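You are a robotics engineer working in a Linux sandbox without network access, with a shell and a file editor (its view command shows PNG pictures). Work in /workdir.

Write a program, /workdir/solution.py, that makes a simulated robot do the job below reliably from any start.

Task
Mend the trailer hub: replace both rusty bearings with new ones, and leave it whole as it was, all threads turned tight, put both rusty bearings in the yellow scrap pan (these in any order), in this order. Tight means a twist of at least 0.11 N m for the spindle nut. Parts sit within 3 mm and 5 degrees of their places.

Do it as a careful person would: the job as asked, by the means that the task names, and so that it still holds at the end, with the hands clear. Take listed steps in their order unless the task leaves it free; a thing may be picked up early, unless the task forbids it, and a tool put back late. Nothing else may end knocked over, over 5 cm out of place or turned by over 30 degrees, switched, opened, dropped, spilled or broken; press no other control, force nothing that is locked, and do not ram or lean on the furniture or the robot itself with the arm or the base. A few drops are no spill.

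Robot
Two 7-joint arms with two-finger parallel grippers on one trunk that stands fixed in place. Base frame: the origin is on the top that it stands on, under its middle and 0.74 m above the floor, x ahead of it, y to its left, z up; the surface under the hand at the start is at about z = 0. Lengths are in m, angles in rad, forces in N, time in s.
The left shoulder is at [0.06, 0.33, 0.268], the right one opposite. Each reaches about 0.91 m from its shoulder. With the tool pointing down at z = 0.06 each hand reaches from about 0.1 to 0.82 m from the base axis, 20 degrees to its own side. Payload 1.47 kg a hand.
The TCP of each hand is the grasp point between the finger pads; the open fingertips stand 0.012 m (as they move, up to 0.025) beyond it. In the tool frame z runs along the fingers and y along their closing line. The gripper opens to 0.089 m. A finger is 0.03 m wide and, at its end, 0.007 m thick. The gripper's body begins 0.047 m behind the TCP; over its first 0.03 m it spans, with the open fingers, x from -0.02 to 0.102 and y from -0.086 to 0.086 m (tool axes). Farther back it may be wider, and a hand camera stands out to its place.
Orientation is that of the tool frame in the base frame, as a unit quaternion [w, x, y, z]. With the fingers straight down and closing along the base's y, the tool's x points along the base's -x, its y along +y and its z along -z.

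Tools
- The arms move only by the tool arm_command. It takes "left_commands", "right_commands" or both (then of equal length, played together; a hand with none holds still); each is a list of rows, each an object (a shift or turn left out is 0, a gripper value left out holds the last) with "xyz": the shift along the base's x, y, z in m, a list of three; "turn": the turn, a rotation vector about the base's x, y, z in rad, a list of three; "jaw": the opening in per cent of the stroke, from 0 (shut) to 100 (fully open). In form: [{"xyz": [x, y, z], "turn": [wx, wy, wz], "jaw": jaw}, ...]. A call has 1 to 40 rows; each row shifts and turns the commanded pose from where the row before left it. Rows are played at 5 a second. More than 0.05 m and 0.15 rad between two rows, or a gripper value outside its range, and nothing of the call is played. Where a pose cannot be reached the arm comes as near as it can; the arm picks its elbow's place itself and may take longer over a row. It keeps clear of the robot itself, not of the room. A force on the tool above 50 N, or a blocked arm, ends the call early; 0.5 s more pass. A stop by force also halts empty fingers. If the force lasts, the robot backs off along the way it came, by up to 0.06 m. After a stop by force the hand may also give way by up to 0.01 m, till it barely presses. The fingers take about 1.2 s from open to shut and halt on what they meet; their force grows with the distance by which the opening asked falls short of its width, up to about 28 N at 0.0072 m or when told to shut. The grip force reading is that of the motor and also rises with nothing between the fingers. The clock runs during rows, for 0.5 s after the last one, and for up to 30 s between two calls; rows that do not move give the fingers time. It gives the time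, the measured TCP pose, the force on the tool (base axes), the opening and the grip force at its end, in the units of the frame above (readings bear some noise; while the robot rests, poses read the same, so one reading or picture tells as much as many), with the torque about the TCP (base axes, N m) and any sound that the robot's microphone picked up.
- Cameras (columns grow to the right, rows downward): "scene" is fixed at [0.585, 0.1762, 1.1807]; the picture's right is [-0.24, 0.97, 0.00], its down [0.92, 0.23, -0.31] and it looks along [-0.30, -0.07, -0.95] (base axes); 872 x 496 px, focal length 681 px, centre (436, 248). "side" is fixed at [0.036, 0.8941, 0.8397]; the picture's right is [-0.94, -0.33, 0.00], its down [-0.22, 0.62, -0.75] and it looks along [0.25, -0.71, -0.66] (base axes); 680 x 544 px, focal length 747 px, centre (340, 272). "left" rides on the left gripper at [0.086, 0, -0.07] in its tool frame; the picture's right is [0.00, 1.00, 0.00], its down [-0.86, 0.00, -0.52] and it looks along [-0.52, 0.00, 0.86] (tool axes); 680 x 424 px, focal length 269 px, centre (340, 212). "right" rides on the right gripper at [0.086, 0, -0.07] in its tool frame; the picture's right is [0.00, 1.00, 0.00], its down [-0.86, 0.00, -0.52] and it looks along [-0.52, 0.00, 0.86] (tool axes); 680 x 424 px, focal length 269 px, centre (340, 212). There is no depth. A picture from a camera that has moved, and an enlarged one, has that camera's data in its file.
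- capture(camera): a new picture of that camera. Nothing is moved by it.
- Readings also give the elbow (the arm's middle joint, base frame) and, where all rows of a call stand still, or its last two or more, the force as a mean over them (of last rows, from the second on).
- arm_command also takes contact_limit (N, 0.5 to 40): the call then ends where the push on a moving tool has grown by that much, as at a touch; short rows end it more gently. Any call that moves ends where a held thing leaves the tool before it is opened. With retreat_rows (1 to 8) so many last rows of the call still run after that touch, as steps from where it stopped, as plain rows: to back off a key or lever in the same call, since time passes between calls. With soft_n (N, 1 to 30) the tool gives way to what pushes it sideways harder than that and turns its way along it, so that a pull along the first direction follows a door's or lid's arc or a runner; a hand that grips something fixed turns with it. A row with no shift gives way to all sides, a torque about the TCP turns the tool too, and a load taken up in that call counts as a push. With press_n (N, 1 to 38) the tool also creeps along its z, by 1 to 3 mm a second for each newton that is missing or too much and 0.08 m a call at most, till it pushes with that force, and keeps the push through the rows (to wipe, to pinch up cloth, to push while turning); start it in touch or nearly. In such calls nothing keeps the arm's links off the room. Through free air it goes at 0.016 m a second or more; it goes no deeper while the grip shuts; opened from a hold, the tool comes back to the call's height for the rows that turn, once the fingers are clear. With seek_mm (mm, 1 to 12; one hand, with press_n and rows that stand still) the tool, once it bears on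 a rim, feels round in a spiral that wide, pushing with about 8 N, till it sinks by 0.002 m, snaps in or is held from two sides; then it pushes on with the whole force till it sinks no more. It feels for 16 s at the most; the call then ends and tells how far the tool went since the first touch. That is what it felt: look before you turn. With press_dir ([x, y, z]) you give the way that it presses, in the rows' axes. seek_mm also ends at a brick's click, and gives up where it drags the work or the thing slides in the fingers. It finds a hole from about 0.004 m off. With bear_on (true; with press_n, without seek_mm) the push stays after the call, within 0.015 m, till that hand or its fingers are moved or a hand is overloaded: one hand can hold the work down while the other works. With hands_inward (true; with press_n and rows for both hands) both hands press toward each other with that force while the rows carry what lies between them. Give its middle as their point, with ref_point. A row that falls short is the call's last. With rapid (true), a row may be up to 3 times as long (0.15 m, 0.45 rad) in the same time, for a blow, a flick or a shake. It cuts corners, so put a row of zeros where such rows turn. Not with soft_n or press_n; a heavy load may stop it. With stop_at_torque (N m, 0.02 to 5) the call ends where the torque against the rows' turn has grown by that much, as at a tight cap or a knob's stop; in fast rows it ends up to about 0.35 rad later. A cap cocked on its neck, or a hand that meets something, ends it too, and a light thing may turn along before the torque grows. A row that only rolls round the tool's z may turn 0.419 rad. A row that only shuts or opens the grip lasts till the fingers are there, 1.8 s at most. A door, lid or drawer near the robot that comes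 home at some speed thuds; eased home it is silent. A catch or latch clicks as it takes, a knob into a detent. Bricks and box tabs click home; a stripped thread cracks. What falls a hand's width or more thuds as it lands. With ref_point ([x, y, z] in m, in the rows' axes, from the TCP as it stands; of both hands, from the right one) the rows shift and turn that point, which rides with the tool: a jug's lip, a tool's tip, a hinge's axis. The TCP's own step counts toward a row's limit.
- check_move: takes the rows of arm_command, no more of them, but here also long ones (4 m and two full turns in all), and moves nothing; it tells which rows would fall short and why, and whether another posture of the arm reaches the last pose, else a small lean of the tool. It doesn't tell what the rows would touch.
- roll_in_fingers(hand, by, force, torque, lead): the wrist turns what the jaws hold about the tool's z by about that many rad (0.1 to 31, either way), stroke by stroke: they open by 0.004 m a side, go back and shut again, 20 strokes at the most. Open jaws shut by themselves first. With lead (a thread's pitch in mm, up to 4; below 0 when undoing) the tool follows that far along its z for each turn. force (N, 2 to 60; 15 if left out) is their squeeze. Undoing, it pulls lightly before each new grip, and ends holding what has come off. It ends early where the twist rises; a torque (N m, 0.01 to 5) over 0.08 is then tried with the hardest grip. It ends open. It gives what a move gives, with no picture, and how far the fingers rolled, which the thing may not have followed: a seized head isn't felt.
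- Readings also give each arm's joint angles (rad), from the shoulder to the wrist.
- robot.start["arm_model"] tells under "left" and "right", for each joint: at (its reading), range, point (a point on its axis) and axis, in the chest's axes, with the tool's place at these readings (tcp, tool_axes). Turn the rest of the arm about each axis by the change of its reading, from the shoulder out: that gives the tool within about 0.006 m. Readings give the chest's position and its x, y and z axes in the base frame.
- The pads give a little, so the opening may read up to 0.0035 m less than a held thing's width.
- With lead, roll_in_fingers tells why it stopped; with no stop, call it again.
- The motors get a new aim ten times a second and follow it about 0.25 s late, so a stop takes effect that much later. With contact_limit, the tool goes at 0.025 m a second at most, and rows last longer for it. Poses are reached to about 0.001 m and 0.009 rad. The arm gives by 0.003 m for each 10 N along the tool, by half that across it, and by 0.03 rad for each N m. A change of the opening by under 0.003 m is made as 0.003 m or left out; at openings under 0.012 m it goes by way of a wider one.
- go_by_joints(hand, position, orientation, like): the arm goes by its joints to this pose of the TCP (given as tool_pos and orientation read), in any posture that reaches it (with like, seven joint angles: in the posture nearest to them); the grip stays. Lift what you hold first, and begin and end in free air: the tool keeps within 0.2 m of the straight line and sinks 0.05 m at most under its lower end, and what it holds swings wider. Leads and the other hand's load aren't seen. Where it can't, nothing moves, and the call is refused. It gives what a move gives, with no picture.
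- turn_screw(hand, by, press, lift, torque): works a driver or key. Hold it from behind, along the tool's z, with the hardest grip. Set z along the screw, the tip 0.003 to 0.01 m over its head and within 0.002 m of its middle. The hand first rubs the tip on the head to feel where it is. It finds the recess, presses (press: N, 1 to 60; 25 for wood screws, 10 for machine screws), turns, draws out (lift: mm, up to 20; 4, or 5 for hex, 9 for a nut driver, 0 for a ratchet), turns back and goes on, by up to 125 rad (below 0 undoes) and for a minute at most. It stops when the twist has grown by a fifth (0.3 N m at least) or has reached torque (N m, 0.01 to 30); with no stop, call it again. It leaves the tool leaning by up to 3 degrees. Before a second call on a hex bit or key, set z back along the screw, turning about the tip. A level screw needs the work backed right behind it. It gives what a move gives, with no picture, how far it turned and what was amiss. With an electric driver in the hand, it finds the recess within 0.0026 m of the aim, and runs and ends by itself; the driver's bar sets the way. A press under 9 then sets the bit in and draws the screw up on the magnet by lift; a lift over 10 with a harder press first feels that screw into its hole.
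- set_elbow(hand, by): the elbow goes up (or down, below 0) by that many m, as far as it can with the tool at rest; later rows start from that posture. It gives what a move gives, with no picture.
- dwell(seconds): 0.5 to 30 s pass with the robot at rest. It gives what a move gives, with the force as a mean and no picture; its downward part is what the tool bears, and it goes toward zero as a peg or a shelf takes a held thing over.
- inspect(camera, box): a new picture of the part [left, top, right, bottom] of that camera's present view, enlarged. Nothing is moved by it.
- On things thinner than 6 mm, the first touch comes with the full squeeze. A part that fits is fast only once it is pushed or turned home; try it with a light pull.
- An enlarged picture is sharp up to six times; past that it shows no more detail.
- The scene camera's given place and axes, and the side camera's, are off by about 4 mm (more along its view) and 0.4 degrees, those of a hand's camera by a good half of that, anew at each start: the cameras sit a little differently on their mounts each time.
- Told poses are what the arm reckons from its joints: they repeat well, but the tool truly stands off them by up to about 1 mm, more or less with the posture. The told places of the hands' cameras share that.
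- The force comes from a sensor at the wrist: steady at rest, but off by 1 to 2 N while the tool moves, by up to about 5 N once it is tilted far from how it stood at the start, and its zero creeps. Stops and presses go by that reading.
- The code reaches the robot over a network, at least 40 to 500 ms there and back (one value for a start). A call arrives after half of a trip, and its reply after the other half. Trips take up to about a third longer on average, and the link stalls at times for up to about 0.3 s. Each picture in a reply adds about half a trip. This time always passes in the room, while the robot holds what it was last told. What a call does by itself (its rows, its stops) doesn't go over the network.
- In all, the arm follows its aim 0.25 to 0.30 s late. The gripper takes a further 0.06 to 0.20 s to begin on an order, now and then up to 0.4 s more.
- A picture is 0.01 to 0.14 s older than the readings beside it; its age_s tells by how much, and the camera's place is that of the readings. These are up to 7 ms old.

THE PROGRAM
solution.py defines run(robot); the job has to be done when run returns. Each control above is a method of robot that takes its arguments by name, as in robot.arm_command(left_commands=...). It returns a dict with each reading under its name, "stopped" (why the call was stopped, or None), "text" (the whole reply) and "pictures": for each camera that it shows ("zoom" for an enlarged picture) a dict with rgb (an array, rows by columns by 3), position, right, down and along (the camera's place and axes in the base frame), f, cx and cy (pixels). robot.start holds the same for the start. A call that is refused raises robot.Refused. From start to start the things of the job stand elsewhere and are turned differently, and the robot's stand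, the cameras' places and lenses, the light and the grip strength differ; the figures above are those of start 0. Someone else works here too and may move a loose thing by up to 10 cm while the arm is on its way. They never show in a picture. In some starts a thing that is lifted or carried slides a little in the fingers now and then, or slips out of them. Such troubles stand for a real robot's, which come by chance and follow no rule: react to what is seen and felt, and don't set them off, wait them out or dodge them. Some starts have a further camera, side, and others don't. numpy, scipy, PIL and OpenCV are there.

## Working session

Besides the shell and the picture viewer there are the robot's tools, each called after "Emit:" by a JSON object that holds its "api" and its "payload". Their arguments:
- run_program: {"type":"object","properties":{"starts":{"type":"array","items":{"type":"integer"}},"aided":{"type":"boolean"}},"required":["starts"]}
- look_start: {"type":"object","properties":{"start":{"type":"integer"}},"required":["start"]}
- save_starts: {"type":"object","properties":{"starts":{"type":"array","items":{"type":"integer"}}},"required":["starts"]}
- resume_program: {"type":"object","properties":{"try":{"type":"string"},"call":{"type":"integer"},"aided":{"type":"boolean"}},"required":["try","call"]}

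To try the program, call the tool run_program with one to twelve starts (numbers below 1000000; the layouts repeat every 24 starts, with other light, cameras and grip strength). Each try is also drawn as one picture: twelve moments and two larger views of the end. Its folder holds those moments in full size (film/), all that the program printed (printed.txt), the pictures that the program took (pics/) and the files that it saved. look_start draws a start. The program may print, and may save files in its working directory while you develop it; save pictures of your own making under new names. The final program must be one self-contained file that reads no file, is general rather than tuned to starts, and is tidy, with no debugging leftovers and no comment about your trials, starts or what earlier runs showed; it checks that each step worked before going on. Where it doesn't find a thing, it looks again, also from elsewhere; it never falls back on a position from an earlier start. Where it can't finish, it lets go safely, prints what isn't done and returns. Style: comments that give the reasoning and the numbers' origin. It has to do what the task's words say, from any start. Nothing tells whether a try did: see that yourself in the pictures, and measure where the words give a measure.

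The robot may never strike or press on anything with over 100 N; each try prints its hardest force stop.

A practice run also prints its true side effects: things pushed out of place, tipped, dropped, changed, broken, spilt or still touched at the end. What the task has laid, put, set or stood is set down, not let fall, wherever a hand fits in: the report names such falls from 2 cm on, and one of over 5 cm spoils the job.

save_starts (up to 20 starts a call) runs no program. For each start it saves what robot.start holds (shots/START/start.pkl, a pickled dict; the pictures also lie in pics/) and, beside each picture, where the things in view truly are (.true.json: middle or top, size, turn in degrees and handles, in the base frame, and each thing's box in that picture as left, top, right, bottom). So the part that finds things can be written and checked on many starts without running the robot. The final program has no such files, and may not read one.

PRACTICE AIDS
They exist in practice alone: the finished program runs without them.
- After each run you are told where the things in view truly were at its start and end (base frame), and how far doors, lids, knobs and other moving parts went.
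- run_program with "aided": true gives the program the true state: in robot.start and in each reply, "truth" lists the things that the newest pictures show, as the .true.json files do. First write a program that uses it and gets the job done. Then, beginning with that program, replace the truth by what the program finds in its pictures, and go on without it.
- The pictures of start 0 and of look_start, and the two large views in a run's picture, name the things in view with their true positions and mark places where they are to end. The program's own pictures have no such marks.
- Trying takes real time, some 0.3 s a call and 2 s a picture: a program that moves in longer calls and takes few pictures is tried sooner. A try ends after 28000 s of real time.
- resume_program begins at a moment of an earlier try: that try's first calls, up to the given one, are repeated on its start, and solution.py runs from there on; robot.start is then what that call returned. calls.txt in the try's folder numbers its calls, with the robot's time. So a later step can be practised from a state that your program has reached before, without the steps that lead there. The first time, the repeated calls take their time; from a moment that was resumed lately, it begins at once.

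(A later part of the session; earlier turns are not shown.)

```bash
cd /workdir/dev; cat p6_bench.py; sed -n 150,182p p5_search.py; cat p3_parts.py
```

```text
# ---------------------------------------------------------------- what stands where

def on_side(pose):
    """Whether an axis is within 37 degrees of level, as that of a tipped hub body still is."""
    return abs(pose.axis[2]) < 0.6


class Part:
    """A piece of the hub.

    across: the width between its sides. seat: the height of its middle on the spindle. lead_in: how far above
    its seat it first bears, when it is put on. All in mm.
    grip: how the fingers hold it on the spindle, as grips takes it.
    period: the turn about its axis after which it looks the same, 0 if it is round.
    """

    def __init__(self, name, shape, across, seat, grip, lead_in=0, period=0.0, reversible=True):
        self.name, self.shape, self.grip, self.period, self.reversible = name, shape, grip, period, reversible
        self.across, self.seat, self.lead_in = across * MM, seat * MM, lead_in * MM
        self.rusty = name.startswith("rusty")
        self.footing = shape.profile[shape.profile[:, 1] == shape.foot, 0]    # the radii of the face it stands on
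        self.pose = None
        self.first_yaw = None   # how it was turned on the spindle before the work
        self.by_ends = False    # whether it is to be gripped by its ends while it lies on its side
        self.misses = []    # the tool poses in which a hand has failed to get it since it was last found
        self.missed_at = None   # the place at which it has just failed to show
        self.vain_searches = 0  # how often the whole table has been searched for it in vain
        self.fallen = False     # whether it last left the fingers by slipping

    @property
    def body(self):
        return self.shape, self.pose

    @property
    def width(self):
        """Between the faces by which it is gripped."""
        return self.shape.top - self.shape.foot if self.by_ends and on_side(self.pose) else self.across

    @property
    def opening(self):
        return self.width + 15 * MM

    def spread(self, across, up, tilt):
        """How far a pose may be off, along and about the part's own axes, as fit takes it."""
        return [across, across, up, tilt, tilt, 0.1 if self.period else 0]

    def likeliest(self, pose):
        """Of the poses that look like this one, that which is right way up and turned least from the last known."""
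        if self.reversible and pose.axis[2] < 0:
            pose = pose @ Pose(R=turn([np.pi, 0, 0]))
        if self.period:
            pose = pose @ Pose(R=turn(self.period * round((self.pose.yaw - pose.yaw) / self.period) * UP))
        return pose

    def closing_lines(self, pose):
        """The lines along which the pads can shut on the part; those on its sides are up to 32 degrees off level."""
        if self.by_ends and on_side(pose):
            return [pose.axis, -pose.axis]
        angles = np.arange(0, 2 * np.pi - 0.01, self.period or np.pi / 12)
        lines = [pose.R @ [-np.sin(angle), np.cos(angle), 0] for angle in angles]
        if abs(pose.axis[2]) < 0.995:
            lines += [unit(np.cross(side * UP, pose.axis)) for side in (-1, 1)]
        return [line for line in lines if abs(line[2]) < 0.53]

    def grips(self, pose, lean, along, back):
        """Tools around the part, whose middle is along mm beside that of the pads and back mm behind their tips."""
        downs = [(line, unit(line[2] * line - UP)) for line in self.closing_lines(pose)]
        axes = [np.column_stack([np.cross(line, down), line, down]) @ turn([0, lean, 0]) for line, down in downs]
        return [Pose(pose.p - R @ [along * MM, 0, tip_reach(self.width) - back * MM], R) for R in axes]

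    def bite(self, hold):
        """How far the part's wall, or the rim of its ends, reaches in between the pads."""
        _, low, high = max(self.shape.walls, key=lambda wall: wall[2] - wall[1])
        line = ring_edge(self.footing.mean(), 0)[:, :3] if self.by_ends else np.linspace(low, high, 9)[:, None] * UP
        x, _, z = hold.to_world(line).T
        return np.minimum(15 * MM - np.abs(x), tip_reach(self.width) - z).max()

    def uprighting(self, hold):
        """The tool's lean that stands the held part up as far as the wrist allows, and the tilt that is left."""
        if abs(hold.axis[1]) > 0.7:    # held by its ends, it can only be laid somewhere with more room
            return 0.0, np.pi / 2
        lean = np.arctan2(hold.axis[0], -hold.axis[2])
        lean = 0.2 + wrap(lean - 0.2, np.pi if self.reversible else 2 * np.pi)
        return np.clip(lean, -0.4, 0.8), abs(lean - np.clip(lean, -0.4, 0.8))


def hub_parts(kind):
    """The hub's parts from the lowest up, with "rusty" or "new" bearings.

    The fingertips stop 1.5 mm or more above what the part sits on. The spindle stands too high over the inner
    bearing for the palm, so that one is held with the corners of the pads and the hand leant aside by 45 degrees.
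    """
    return [Part(f"{kind} inner bearing", BEARING, 41, 76, (0.78, -8, 3)),
            Part("spacer", SPACER, 32, 102, (0, 0, 3)),
            Part("hub body", HUB, 58.7, 100, (0, 0, 2), period=np.pi / 2, reversible=False),
            Part(f"{kind} outer bearing", BEARING, 41, 128, (0, 0, -1.5)),
            Part("washer", WASHER, 36, 140, (0, 0, 1.3)),
            Part("spindle nut", NUT, 30, 151, (0, 0, 5), lead_in=8, period=np.pi / 3),
            Part("dust cap", CAP, 58.7, 144, (0, 0, 10), lead_in=3, reversible=False)]


class Bench:
    """What the robot knows of the table."""

    def __init__(self):
        self.fixtures = {}    # the poses of PLATE, BOARD, PAN and LEAFLET; the spindle stands on the plate's middle
        self.stack = []       # the parts on the spindle, from the lowest up
        self.loose = []       # the parts that lie around
        self.lost = []        # the parts that have to be looked for; any other is in a hand
        self.shunned = []     # circles (point, radius) in which nothing is to be parked

    @property
    def stand(self):
        return Pose(self.fixtures[PLATE].p * [1, 1, 0])

    def move_stand(self, point):
        for pose in [self.fixtures[PLATE]] + [part.pose for part in self.stack]:
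            pose.p[:2] = point[:2]

    def move_pan(self, pose):
        for part in filter(self.in_pan, self.loose):
            part.pose = pose @ self.fixtures[PAN].inverse() @ part.pose
        self.fixtures[PAN] = pose

    def assembly(self):
        return Group([(SPINDLE, Pose())] + [(part.shape, self.stand.inverse() @ part.pose) for part in self.stack])

    def bodies(self, *without):
        """All (shape, pose) bodies, but for the parts and fixtures named."""
        spindle = [(SPINDLE, self.stand)] if PLATE in self.fixtures and SPINDLE not in without else []
        return (spindle + [(shape, pose) for shape, pose in self.fixtures.items() if shape not in without]
                + [part.body for part in self.stack + self.loose if part not in without])

    def relief(self, margin, *without):
        """The relief with a margin around everything, and up to 15 mm more around the leaflet, seen from afar only."""
        relief = Relief(self.bodies(LEAFLET, *without), margin)
        if LEAFLET in self.fixtures and LEAFLET not in without:
            leaflet = Relief([(LEAFLET, self.fixtures[LEAFLET])], margin + min(4 * margin, 15 * MM))
            relief.heights = np.maximum(relief.heights, leaflet.heights)
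        return relief

    def ground(self):
        """What a falling part can come to lie on."""
        return Relief(self.bodies(LEAFLET))

    def perches(self, part):
        """Where a falling part can stay on other things: on the spindle's tip, the cap's top and the hub's flange."""
        tops = {CAP: [CAP.top * UP], HUB: (HUB.seats @ turn(np.pi / 4 * UP)) + HUB.stud.foot * UP}
        return [self.stand.p + SPINDLE.top * UP] + [other.pose.to_world(point) + part.shape.top * UP
                                                    for other in self.stack + self.loose
                                                    for point in tops.get(other.shape, [])]

    def tallest(self):
        """How high any part may stand on the board, a lost one on its edge; the pan is lower."""
        return max([0.04] + [part.pose.p[2] + part.shape.top for part in self.loose]
                   + [MAT.high[2] + 2 * part.shape.radius for part in self.lost])

    def forget(self, part):
        for parts in (self.stack, self.loose, self.lost):
            if part in parts:
                parts.remove(part)

    def lose(self, part):
        self.forget(part)
        self.lost.append(part)

    def found(self, part, pose, among):
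        self.forget(part)
        part.pose, part.misses = pose, []
        among.append(part)

    def parking_places(self, part, reserved=()):
        """Places where a part stands level with room for the fingers, as (cost, point).

        The mat is best, being farthest from the board's edges; the bare table, well inside its rim, is the last resort.
        reserved: further circles to keep free.
        """
        footing, local = part.footing.max() + 6 * MM, square_grid(0.6, 0.02)
        grounds = [MAT.covers(local, -footing), PLANK.covers(local, -footing - 8 * MM) & ~MAT.covers(local, footing),
                   ~PLANK.covers(local, part.shape.radius + 0.03)]
        local[:, 2] = np.select(grounds, [MAT.high[2], PLANK.high[2], 0])
        points = self.fixtures[BOARD].to_world(local)
        room = Relief(self.bodies(part, BOARD)).room(points)
        for point, radius in [*reserved, *self.shunned]:
            room = np.minimum(room, np.linalg.norm((points - point)[:, :2], axis=1) - radius)
        # An open finger takes 20 mm beside the part; the rest is to spare.
        costs = np.select(grounds, [0, 0.5, 2]) + 100 * np.maximum(0.03 + part.shape.radius - room, 0)
        free = np.any(grounds, axis=0) & (box_distance(points[:, :2], *TABLE) < -0.17)
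        return [(costs[i], points[i]) for i in np.flatnonzero(free & (room > part.shape.radius + 0.012))]

    def pan_places(self):
        """Free places along the pan as (cost, point). Those at its ends are best, which leaves room for two."""
        places = [(-20 * abs(y), self.fixtures[PAN].to_world([0, y, PAN_FLOOR.high[2]]))
                  for y in (-0.032, -0.024, -0.016, 0.016, 0.024, 0.032)]
        return [(cost, p) for cost, p in places if all(np.linalg.norm(p - part.pose.p) > 0.047 for part in self.loose)]

    def on_stand(self, part):
        return PLATE.covers(self.fixtures[PLATE].to_local(part.pose.p), part.shape.radius)

    def in_pan(self, part):
        return part in self.loose and PAN_FLOOR.covers(self.fixtures[PAN].to_local(part.pose.p))
def levelled(part, pose, ground):
    """A pose that is about flat on level ground, set exactly so; any other stays as it is."""
    end = np.sign(pose.axis[2])
    flat = Pose(pose.p, swing(pose.axis, end * UP) @ pose.R)
    outline = flat.to_world(part.shape.surface)
    under = ground.under(outline[outline[:, 2] < outline[:, 2].min() + 2.5 * MM])
    under = under[under < outline[:, 2].min() + 5 * MM]    # what is higher stands beside it
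    if abs(pose.axis[2]) < np.cos(0.15) or not len(under) or np.ptp(under) > 0.5 * MM:
        return pose
    return flat.raised(under.mean() - outline[:, 2].min())


def by_studs(view, part, pose, others=()):
    """A part's pose, turned to where its studs show if it has any. In the whole outline the circles outweigh them."""
    if part.shape is not HUB:
        return pose
    poses = [Pose(pose.p, pose.R @ turn(spin * UP)) for spin in np.radians(np.arange(-45, 45, 1.5))]
    scores = [match([view], HUB.studs, turned, [(HUB, turned), *others], 0.6 * MM) for turned in poses]
    return poses[np.argmax(scores)] if max(scores) > 0.25 else pose


def seating(view, part, stand, others):
    """How a part best matches on the spindle, by its height in its lead-in and its turn, as (score, pose)."""
    heights = np.arange(0, part.lead_in + 0.1 * MM, 0.5 * MM)[:, None] * UP
    tries = []
    for spin in np.linspace(-0.5, 0.5, 31) * part.period if part.shape is NUT else [0.0]:
        pose = level_pose(stand.p + part.seat * UP, part.pose.yaw + spin)
        scores = scan(view, part.shape, pose.moved(heights[-1]), heights - heights[-1], 0.5 * MM, others)
        tries.append((scores.max(), pose.moved(heights[np.argmax(scores)])))
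    pose = by_studs(view, part, max(tries, key=lambda t: t[0])[1], others)
    # The stand may have slid a little, so the score is that of the outline pulled sideways onto the edges.
    near = fit([view], part.shape, pose, [0.5 * MM, 0.5 * MM, 0, 0, 0, 0], others, windows=(0.8, 0.4))
    return match([view], part.shape, near, others, 0.5 * MM), pose


# ---------------------------------------------------------------- the parts
# Sections in mm, measured in enlarged pictures of the parts; a loose part's origin is its middle.

def ring(half, marks=()):
    """A ring with two like faces, from the upper half of its section."""
    return Turned([(r, -z) for r, z in half[::-1]] + half, [(r, side * z) for r, z in marks for side in (-1, 1)])


BEARING = ring([(20.5, 8), (19.5, 9), (13.5, 9), (12.85, 8.1)], marks=[(15.4, 9), (16.4, 9)])
SPACER = ring([(16, 17), (13.5, 17), (12.85, 16.1)])
WASHER = ring([(18, 3), (10.8, 3), (10.3, 2.1)])
NUT = Nut(30, 15, 20)
CAP = Turned([(26.2, -25), (29.35, -25), (29.35, 19.5), (27.85, 23), (0, 25), (0, 15), (26.2, 15)])
HUB = Hub([(20.85, -27), (29.35, -27), (29.35, -23), (56, -23), (56, -15), (29.35, -15), (29.35, 19), (26, 19),
           (26, 26), (25, 27), (21.8, 27), (20.85, 25.8), (20.85, 19), (16.7, 19), (16.7, -15), (20.85, -15)],
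          stud=[(0, -15), (5, -15), (5, 2), (4, 3), (0, 3)], pitch_radius=45)
SPINDLE = Turned([(0, 25), (33.7, 25), (33.7, 31), (16, 31), (16, 67), (12.5, 67), (12.5, 132.5), (10, 137),
                  (10, 152.5), (8, 155), (0, 155)])

# The larger things have their origin on the table.
PLATE = Slab((-60, -80, 15), (60, 80, 25))
PLANK = Slab((-110, -340, -30), (110, 340, 15))    # reaching down into the table, as nothing gets under it
MAT = Slab((-100, -138, 15), (100, 130, 17))    # on the plank, with the stand beyond its +y edge
BOARD = Group([(PLANK, Pose()), (MAT, Pose())])
PAN_FLOOR = Slab((-50, -70, 0), (50, 70, 4))
PAN = Group([(PAN_FLOOR, Pose())]
            + [(wall, level_pose((0, 0, 0), yaw)) for yaw in (0, np.pi)
               for wall in (Slab((51, -75, 0), (55, 75, 28)), Slab((-55, 71, 0), (55, 75, 28)))])
# An A3 sheet on a prop that leans it back at 60 degrees.
LEAFLET = Group([(Slab((0, -210, -2), (297, 210, 0)), Pose([-0.06, 0, 0.008], turn([0, -np.pi / 3, 0])))])
```

```bash
cd /workdir/dev; cat p7_look.py; cat dbg.py
```

```text
# ---------------------------------------------------------------- moving about and looking

# The hands stay out of these boxes (low, high): all that lies beyond the table's far edge, and the space over its
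# far left, where a wall cabinet juts out from 0.5 m up.
FURNITURE = [((0.72, -2, -1), (2, 2, 2)), ((0.55, 0.25, 0.46), (2, 0.65, 2))]


class Surveyor:
    """Moves the arms, one at a time, and keeps the bench up to date by looking."""

    def __init__(self, robot):
        self.robot, self.bench = robot, Bench()
        self.arms = [Arm(robot, "left"), Arm(robot, "right")]
        self.scene = View(robot.start["pictures"]["scene"], Mount(4 * MM, 0.007))
        self.fitter = None    # the arm that works on the hub
        self.before = None    # a picture from before the work, and the parts' bodies in it

    def route(self, arm, goal):
        """Poses to a goal: straight up, in one hump over whatever is in the way, and straight down.

        Any loose part may have been moved, so the hump clears the tallest of them everywhere.
        """
        relief, cloud, poses = self.bench.relief(15 * MM), arm.cloud(), arm.path(goal)
        relief.heights = np.maximum(relief.heights, self.bench.tallest())
        clearance = (20 if arm.held else 30) * MM
        least = [pose.p[2] + max(clearance - relief.gap(pose.to_world(cloud)), 0) for pose in poses]
        least = maximum_filter1d(least, 3)
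        heights = np.minimum(np.maximum.accumulate(least), np.maximum.accumulate(least[::-1])[::-1])
        return [pose.raised(z - pose.p[2]) for pose, z in zip(poses, heights)] + [goal]

    def travel(self, arm, goal):
        """Follow the route, halting at its corners, which the lagging arm would cut, and feeling the way down."""
        poses, leans = self.route(arm, goal), min(arm.pose.tilt, goal.tilt) < np.pi - 0.5
        if leans:    # a leaning hand draws the elbow down, until the forearm lies as low as the spindle's tip
            arm.lift_elbow()
        rows = rows_through([arm.pose, poses[0]], 15 * MM) + STILL + rows_through(poses[:-1], 25 * MM) + STILL
        try:
            stopped = arm.play(rows)
        except OutOfReach:
            arm.unfold()
            raise
        if not stopped and leans:
            arm.lift_elbow()
        if not stopped and poses[-2].p[2] > goal.p[2] + 1 * MM:
            stopped = arm.shift(goal.p - arm.pose.p, 3 * MM, contact_limit=8)
        if stopped:
            raise Trouble(f"the {arm.name} hand met something on its way")

    def may_go(self, arm, goal):
        """Whether the route to a goal is clear of the furniture and within the arm's reach."""
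        poses, cloud = self.route(arm, goal), thinned(arm.cloud(), 1500)
        points = np.vstack([pose.to_world(cloud) for pose in poses])
        return all(box_distance(points, *box).min() > 0 for box in FURNITURE) and arm.can_follow(poses)

    def park(self, *arms):
        """Take arms out to their sides, clear of the work and of the fixed camera's view, in their plain posture."""
        for arm in arms:
            rest = Pose([0.38, 0.6 * arm.side, 0.4], tool_axes(np.pi))
            if np.linalg.norm(arm.pose.p - rest.p) > 0.02:
                with contextlib.suppress(OutOfReach):
                    self.travel(arm, rest)
            if arm.contorted or np.linalg.norm(arm.pose.p - rest.p) > 0.02:
                # By its joints the hand swings up to 0.2 m wide, so that is done beside the table, with room all round.
                beside = Pose([0.1, 0.68 * arm.side, 0.4], tool_axes(-1.7 * arm.side))
                with contextlib.suppress(OutOfReach):
                    self.travel(arm, beside)
                arm.go_by_joints(beside)
                self.travel(arm, rest)

    def make_ready(self, arm):
        """Park the other arm, and straighten this one if it is empty."""
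        self.park(*[other for other in self.arms if other is not arm])
        if arm.contorted and not arm.held:
            self.park(arm)

    def go(self, arm, goal):
        self.make_ready(arm)
        self.travel(arm, goal)

    def nearest_arm(self, point):
        return min(self.arms, key=lambda arm: np.linalg.norm(point[:2] - arm.foot))

    def choose(self, arms, options, fits=lambda tool: True):
        """The (arm, tool) that costs least, among options (cost, tool) that fit and are in reach; None if none is."""
        ranked = []
        for arm in arms:
            # Changing arms takes a while, so one that is parked has to be clearly the better one.
            parked = abs(arm.pose.p[1]) > 0.55 and arm.pose.p[2] > 0.35
            costed = sorted(((cost + arm.strain(tool) + 0.5 * parked, tool) for cost, tool in options),
                            key=lambda option: option[0])
            fitting = list(itertools.islice((option for option in costed if fits(option[1])), 30))
            # Neighbours in the ranking are much alike, so after the best few only every fourth is tried.
            ranked += [(fitting[0][0], arm, fitting[:3] + fitting[5::4])] if fitting else []
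        for _, arm, fitting in sorted(ranked, key=lambda entry: entry[0]):
            self.make_ready(arm)
            for cost, tool in fitting:
                if self.may_go(arm, tool):
                    log("  CHOSE", arm.name, tool.p, "yaw", round(heading(tool), 2), "tilt", round(np.pi - tool.tilt, 2), "cost", round(cost, 2))  #DBG
                    return arm, tool
        return None

    def look_at(self, point, size, arms, distance=0.08, facing=UP, besides=None):
        """Bring a hand's camera to a point and take a picture, as (arm, view).

        facing: the axis of what is to be seen. Edge-on a ring shows little but its wall, which mirrors the table.
        besides: a view to differ from.
        """
        relief, cloud, bodies = self.bench.relief(15 * MM), hand_points(Arm.STROKE), self.bench.bodies()
        options = []
        # The camera looks in under the hand, so in a tight spot the hand can stand back by some 50 mm.
        for yaw, lean, back in itertools.product(np.arange(12) * np.pi / 6, (0, 0.4, 0.7, -0.3), (0, 0.05)):
            tool = Pose(point + tool_axes(yaw, lean) @ [back, 0, -distance - back / 2], tool_axes(yaw, lean))
            lift = max(30 * MM - relief.gap(tool.to_world(cloud)), 0)
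            eye = tool.raised(lift).to_world(Arm.EYE)
            hidden = not unhidden(point[None] + 12 * MM * UP, eye, bodies)[0]
            edge_on = max(0.5 - abs(unit(eye - point) @ facing), 0)
            if besides is None or unit(eye - point) @ unit(besides.camera().p - point) < np.cos(0.65):
                options.append((20 * lift + 10 * back + 3 * hidden + 6 * edge_on, tool.raised(lift)))
        choice = self.choose(arms, options)
        if choice is None:
            raise OutOfReach("no hand gets a view of a place")
        self.go(*choice)
        return choice[0], choice[0].look(point, size)

    def overviews(self):
        """Sets of wide pictures of the table, each set from other places."""
        for x, y, z in ((0.40, 0.22, 0.42), (0.34, 0.08, 0.45), (0.42, 0.36, 0.45)):
            views = []
            for arm in self.arms:
                self.go(arm, Pose([x, y * arm.side, z], tool_axes(np.pi, 0.25)))
                views.append(arm.look())
            yield views
            yield [self.scene_view()]

    def find_fixtures(self, *wanted):
        """Find fixtures anywhere on the table, to some 7 mm. Only the leaflet may be missing."""
        capped = Group([(PLATE, Pose()), (SPINDLE, Pose()), (HUB, Pose(0.1 * UP)), (CAP, Pose(0.144 * UP))])
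        signs = {PLATE: (capped, RED, ring_edge(0.02, 0.169)[:, :3], 0.03, np.arange(0, np.pi, 0.17)),
                 PAN: (PAN, YELLOW, PAN_FLOOR.surface, 0.03, np.arange(0, np.pi, 0.17)),
                 BOARD: (BOARD, DARK, MAT.surface, 0.06, np.arange(0, np.pi, 0.035)),
                 LEAFLET: (LEAFLET, PALE, LEAFLET.surface, 0.12, np.arange(-1, 1, 0.07))}
        missing = list(wanted)
        for views in self.overviews():
            for fixture in list(missing):
                pose = find_fixture(views, *signs[fixture])
                if pose is not None:
                    log("FIXTURE", [k for k, v in globals().items() if v is fixture][0], pose.p, round(pose.yaw, 3))  #DBG
                    if fixture is PAN and PAN in self.bench.fixtures:
                        self.bench.move_pan(pose)
                    self.bench.fixtures[fixture] = pose
                    missing.remove(fixture)
            if not missing:
                return
        if missing != [LEAFLET]:
            raise Trouble("the stand, the board or the pan is not to be seen")

    def calibrate(self, arm, shape, pose, point, size):
        """Find how a hand's camera truly sits, and with it a shape's pose, by looking at the shape from three sides."""
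        views = []
        for yaw in arm.unwound(point) + np.array([-1.5, 0, 1.5]):
            tool = Pose(point + 0.08 * UP, tool_axes(yaw))
            self.go(arm, tool.raised(max(30 * MM - self.bench.relief(15 * MM).gap(tool.to_world(arm.cloud())), 0)))
            views.append(arm.look(point, size))
        pose = best_shift(views, shape, pose, 20 * MM, slack=2.5 * MM)
        before = arm.mount.error, arm.mount.covariance
        pose = fit(views, shape, pose, [5 * MM, 5 * MM, 0.3 * MM, 0.002, 0.002, 0.1],
                   windows=(4, 2.5, 1.5, 0.8, 0.4, 0.2), calibrate=True)
        log("CALIBRATED", arm.name, pose.p * 1000, round(pose.yaw, 3), arm.mount.error * 1000, match(views, shape, pose, slack=0.5 * MM))  #DBG
        if match(views, shape, pose, slack=0.5 * MM) < 0.2:
            arm.mount.error, arm.mount.covariance = before
            raise Trouble(f"the {arm.name} camera does not show what the wide pictures showed")
        return pose

    def survey(self, parts):
        """Find the stand, the board, the pan and the leaflet, and calibrate both hands' cameras."""
        bench = self.bench
        self.park(*self.arms)
        self.find_fixtures(PLATE, BOARD, PAN, LEAFLET)
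        if bench.fixtures[BOARD].to_local(bench.stand.p)[1] < 0:
            bench.fixtures[BOARD] = bench.fixtures[BOARD].moved(by=np.pi * UP)
        for part in parts:
            part.pose = level_pose(bench.stand.p + part.seat * UP, bench.fixtures[PLATE].yaw)
        bench.stack = list(parts)
        self.fitter = self.nearest_arm(bench.stand.p)
        for arm in sorted(self.arms, key=lambda arm: arm is self.fitter):
            if arm is self.fitter:
                pose = self.calibrate(arm, bench.assembly(), bench.stand, bench.stand.p + 0.135 * UP, 0.11)
                bench.move_stand(pose.p)
            else:
                board = bench.fixtures[BOARD]
                pose = self.calibrate(arm, BOARD, board, board.to_world([0, MAT.low[1], MAT.high[2]]), np.inf)
                bench.fixtures[BOARD] = level_pose(pose.p * [1, 1, 0], pose.yaw)

    def locate_stand(self, part):
        """Look at the stand from above, and whether a part is on the spindle: a lost one may have dropped there."""
        bench, arm = self.bench, self.fitter
        top = max([SPINDLE.top] + [fitted.pose.p[2] + fitted.shape.top for fitted in bench.stack])
        if part in bench.lost:
            top += part.shape.top - part.shape.foot
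        self.go(arm, Pose(bench.stand.p + (top + 0.045) * UP, tool_axes(arm.unwound(bench.stand.p))))
        view = arm.look(bench.stand.p + 0.125 * UP, 0.1)
        if part in bench.lost:
            self.check_seat(view, part)
        try:
            self.measure_stand(view)
        finally:
            if part in bench.stack[-1:]:
                self.check_seat(view, part)

    def check_seat(self, view, part):
        """Count a part as on the spindle or as lost. The one under it looks much alike, so it has to hide that one."""
        bench = self.bench
        bench.lose(part)
        score, pose = seating(view, part, bench.stand, bench.bodies())
        log("ON SPINDLE?", part.name, round(score, 2), round(shows_through(view, (part.shape, pose), bench.assembly(), bench.stand), 2), round(pose.p[2] * 1000, 1))  #DBG
        if score > max(0.3, 3 * shows_through(view, (part.shape, pose), bench.assembly(), bench.stand)):
            bench.found(part, pose, bench.stack)

    def measure_stand(self, view):
        """Measure where the spindle is, as the stand slides under some 5 N, and how the parts sit on it."""
        bench = self.bench
        bench.move_stand(best_shift([view], bench.assembly(), bench.stand, 10 * MM).p)
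        for _ in range(2):
            pose = fit([view], bench.assembly(), bench.stand, [2 * MM, 2 * MM, 0.3 * MM, 0.003, 0.003, 0])
            bench.move_stand(pose.to_world(0.14 * UP))
            for part in bench.stack:
                if part.period or part.lead_in:
                    score, pose = seating(view, part, bench.stand, bench.bodies(part))
                    part.pose = pose if score > 0.25 else part.pose
        log("STAND", bench.stand.p[:2] * 1000, round(match([view], bench.assembly(), bench.stand), 2), [(p.name, round(p.pose.p[2] * 1000, 1), round(p.pose.yaw, 2), round(match([view], *p.body, bench.bodies(p), 0.5 * MM), 2)) for p in bench.stack[-1:]])  #DBG
        if match([view], bench.assembly(), bench.stand) < 0.15:
            raise Trouble("the spindle does not look as it should")

    def sees_pan(self, arm):
        """Look whether the pan is within 15 mm of where it was, and if so measure its pose."""
        pan = self.bench.fixtures[PAN]
        view = self.look_at(pan.p, 0.22, [arm], 0.07 if arm.held else 0.14)[1]
        others = [(arm.held.shape, arm.load)] if arm.held else []
        pose = best_shift([view], PAN, pan, 15 * MM, others, 1.5 * MM)
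        pose = fit([view], PAN, pose, [3 * MM, 3 * MM, 0, 0, 0, 0.1], others, windows=(3, 1.5, 0.8))
        log("PAN", pose.p * 1000, round(pose.yaw, 3), match([view], PAN, pose, others, 1 * MM))  #DBG
        if match([view], PAN, pose, others, 1 * MM) < 0.3:
            return False
        self.bench.move_pan(pose)
        return True

    def scene_view(self, point=None, size=np.inf):
        """A picture from the fixed camera with the arms out of the way, enlarged as a hand's is."""
        self.park(*self.arms)
        if point is None:
            return View(self.robot.capture(camera="scene")["pictures"]["scene"], self.scene.mount)
        reply = self.robot.inspect(camera="scene", box=self.scene.box_around(point, size))
        return View(reply["pictures"]["zoom"], self.scene.mount)

    def remember(self):
        """Note how the hub's parts are turned, and keep a picture of the table, against which a lost one stands out."""
        bench = self.bench
        self.locate_stand(bench.stack[-1])
        for part in bench.stack:
            part.first_yaw = part.pose.yaw
        self.before = self.scene_view(), [(part.shape, part.pose.moved()) for part in bench.stack + bench.loose]

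    def review(self):
        """Check by the fixed camera, which is off by up to 15 mm, that no loose part has been moved."""
        bench, moved = self.bench, []
        for part in bench.loose:
            view = self.scene_view(part.pose.p, 0.2)
            pose = best_shift([view], part.shape, part.pose, 20 * MM, slack=1 * MM)
            log("REVIEW", part.name, (pose.p - part.pose.p) * 1000, round(match([view], part.shape, pose, slack=0.8 * MM), 2))  #DBG
            if match([view], part.shape, pose, slack=0.8 * MM) < 0.3:
                moved.append(part)
        for part in moved:
            bench.lose(part)
        for part in moved:
            self.search(part)

    def confirm(self, arm, part):
        """Look from where the hand is whether a loose part lies where it should, and correct its pose."""
        view, others = arm.look(part.pose.p, 2 * part.shape.radius + 0.03), self.bench.bodies(part)
        pose = best_shift([view], part.shape, part.pose, 10 * MM, others)
        pose = fit([view], part.shape, pose, [2 * MM, 2 * MM, 0.3 * MM, 0, 0, 0.1 if part.period else 0], others)
        pose = by_studs(view, part, pose, others)
        score = match([view], part.shape, pose, others, 0.5 * MM)
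        log("CONFIRM", part.name, pose.p * 1000, (pose.p - part.pose.p) * 1000, round(score, 2))  #DBG
        missed_at, part.missed_at = part.missed_at, None
        if score > 0.3:
            part.pose = pose
        # If a search has just found it at the same place again, it is only hidden from here, or shows poorly.
        elif missed_at is None or np.linalg.norm(part.pose.p - missed_at) > 5 * MM:
            part.missed_at = part.pose.p
            self.bench.lose(part)
            raise Trouble(f"the {part.name} is not where it was")

    def examine(self, part, lead):
        """Look from two sides whether a part lies near a pose; if so it is known from then on."""
        bench, point = self.bench, lead.p
        framing = point, 2 * part.shape.radius + 0.06, self.arms, part.shape.radius + 0.06, lead.axis
        views = [self.look_at(*framing)[1]]
        views.append(self.look_at(*framing, besides=views[0])[1])
        score, pose = closest_match(views, part, point, bench.bodies())
        pose = part.likeliest(pose)
        red = np.mean([view.share_of(RED, pose.to_world(thinned(part.shape.surface, 400))) for view in views])
        # The hub's many circles can pass for a ring, but a true one hides those behind it.
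        through = np.mean([shows_through(view, (part.shape, pose), bench.assembly(), bench.stand) for view in views])
        log("EXAMINED", part.name, point * 1000, pose.p * 1000, "tilt", round(pose.tilt, 3), "score", round(score, 2), "red", round(red, 2), "through", round(through, 2))  #DBG
        if score < max(0.3, 2 * through) or any(np.linalg.norm(pose.p - other.pose.p) < 0.02 for other in bench.loose):
            return False
        # Only its colour tells a rusty bearing from the other rings, and the cap from the hub's barrel.
        if (red > 0.5) != (part.rusty or part.shape is CAP):
            return False
        bench.found(part, levelled(part, pose, bench.ground()), bench.loose)
        return True

    def leads(self, part):
        """Poses in which a part may lie, the likeliest first.

        It may be under its last place, where the table has changed, or on top of something near. After that, ever
        farther tiles of the table are searched. The fixed camera is quick, so the hands' cameras, which also see what
        is hidden from it, lag by one tile.
        """
        def distance(point):
            return np.linalg.norm((point - last)[:2])

        bench = self.bench
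        last = (part.pose or bench.fixtures[BOARD]).p * [1, 1, 0]
        if self.before:
            under = bench.ground().under(last + square_grid(part.shape.radius / 2, 2 * MM)).max()
            yield Pose(last + (under + (0 if under > 0.1 else part.shape.top)) * UP)    # on the spindle it hangs askew
            known = self.before[1] + bench.bodies(*bench.fixtures)
            # Around its foot an arm shows as a change, since it never comes to rest in quite the same posture.
            points = [point for point in newcomers(self.before[0], self.scene_view(), known, part.shape.radius)
                      if np.linalg.norm(point[:2] - self.nearest_arm(point).foot) > 0.1]
            log("  NEWCOMERS", np.array(points) * 1000)  #DBG
            yield from map(Pose, sorted(points, key=distance)[:4])
            # The wide searches pass over what is known. The hand goes on by up to 0.1 m before a slip stops it.
            yield from (Pose(point) for point in sorted(bench.perches(part), key=distance) if distance(point) < 0.12)
        tiles = [tile for tile in last + square_grid(1.2, 0.24) if box_distance(tile[:2], *TABLE) < 0.1]
        looks = sorted(itertools.product(tiles, (False, True)), key=lambda look: distance(look[0]) + 0.3 * look[1])
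        for tile, by_hand in looks:
            tile = np.r_[np.clip(tile[:2], TABLE[0] + 0.12, TABLE[1] - 0.12), 0.02]
            try:
                view = self.look_at(tile, 0.32, self.arms, 0.25)[1] if by_hand else self.scene_view(tile, 0.32)
            except OutOfReach:
                continue
            for score, pose in sightings(view, part, tile, bench.ground(), bench.bodies(BOARD, PLATE, PAN)):
                if score > 0.25: log("  SIGHTING", part.name, by_hand, pose.p * 1000, round(pose.tilt, 2), round(score, 2))  #DBG
                if score > (0.3 if by_hand else 0.38):
                    yield pose

    def search(self, part):
        """Find a part that is not where it was, or has not been seen yet."""
        self.bench.lose(part)
        tried = []
        for lead in self.leads(part):
            taken = [other.pose for other in self.bench.loose]
            alike = [pose for pose in tried if abs(pose.axis @ lead.axis) > 0.87]
            if all(np.linalg.norm(lead.p - pose.p) > 0.015 for pose in taken + alike):
                with contextlib.suppress(OutOfReach):
                    if self.examine(part, lead):
                        return
                tried.append(lead)
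        part.vain_searches += 1
        raise (Trouble if part.vain_searches < 3 else Stuck)(f"the {part.name} is not to be found")

    def round_up(self):
        """Find whatever is lost, before something is put on top of it."""
        for part in list(self.bench.lost):
            self.search(part)


import time as _time
np.set_printoptions(precision=3, suppress=True, linewidth=200)
_LOG=open('trace.txt','w'); _SEEN={}
def log(*a): print(*a,file=_LOG,flush=True)
_T0=_time.time()
def trace(arm, reply, rows, options):
    if reply['time']>_TMAX[0]: _TMAX[0]+=300; raise Stuck('time')
    extra=[l[:150] for l in reply['text'].split('\n') if not l.startswith(('left_','right_','time','chest','hardest press','stops so far','left joints','right joints'))]
    d=np.sum([r.get('xyz',[0,0,0]) for r in rows],0)*1000; w=np.sum([r.get('turn',[0,0,0]) for r in rows],0)
    log(f"    t{reply['time']:.0f}/{_time.time()-_T0:.0f} {arm.name[0]} n{len(rows)} d{np.round(d,1)} w{w[2]:.2f} {round(rows[0]['jaw']*.89,1) if 'jaw' in rows[0] else ''} {list(options.values()) or ''} -> {np.round(arm.pose.p*1000,1)} hd{heading(arm.pose):.2f} F{arm.force} T{arm.torque[2]} w{arm.width*1000:.1f} j{np.round(arm.joints,1)}", extra or '')
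def spy(robot, cam, names=''):
    if 'truth' not in robot.start: return
    r=robot.capture(camera=cam); T=r.get('truth',[]); T=T['things'] if isinstance(T,dict) else T
    for t in T:
        k=(t['name'],tuple(t.get('centre',t.get('top'))),t.get('yaw'),t.get('tilt'))
        if k not in _SEEN and (not names or any(n in t['name'] for n in names.split())):
            _SEEN[k]=1; log('      TRUTH',*k)

_TMAX=[4500]
_locate=Surveyor.locate_stand
def _locate2(self, part):
    _m=Surveyor.measure_stand; box=[]
    self.measure_stand=lambda v:(box.append(v),_m(self,v))
    try: _locate(self, part)
    finally: del self.measure_stand
    b=self.bench; view=box[0]
    if part in b.loose:
        s,pose=seating(view, part, b.stand, b.bodies())
        log("  ABSENT", part.name, round(s,2), round(shows_through(view,(part.shape,pose),b.assembly(),b.stand),2))
Surveyor.locate_stand=_locate2
```

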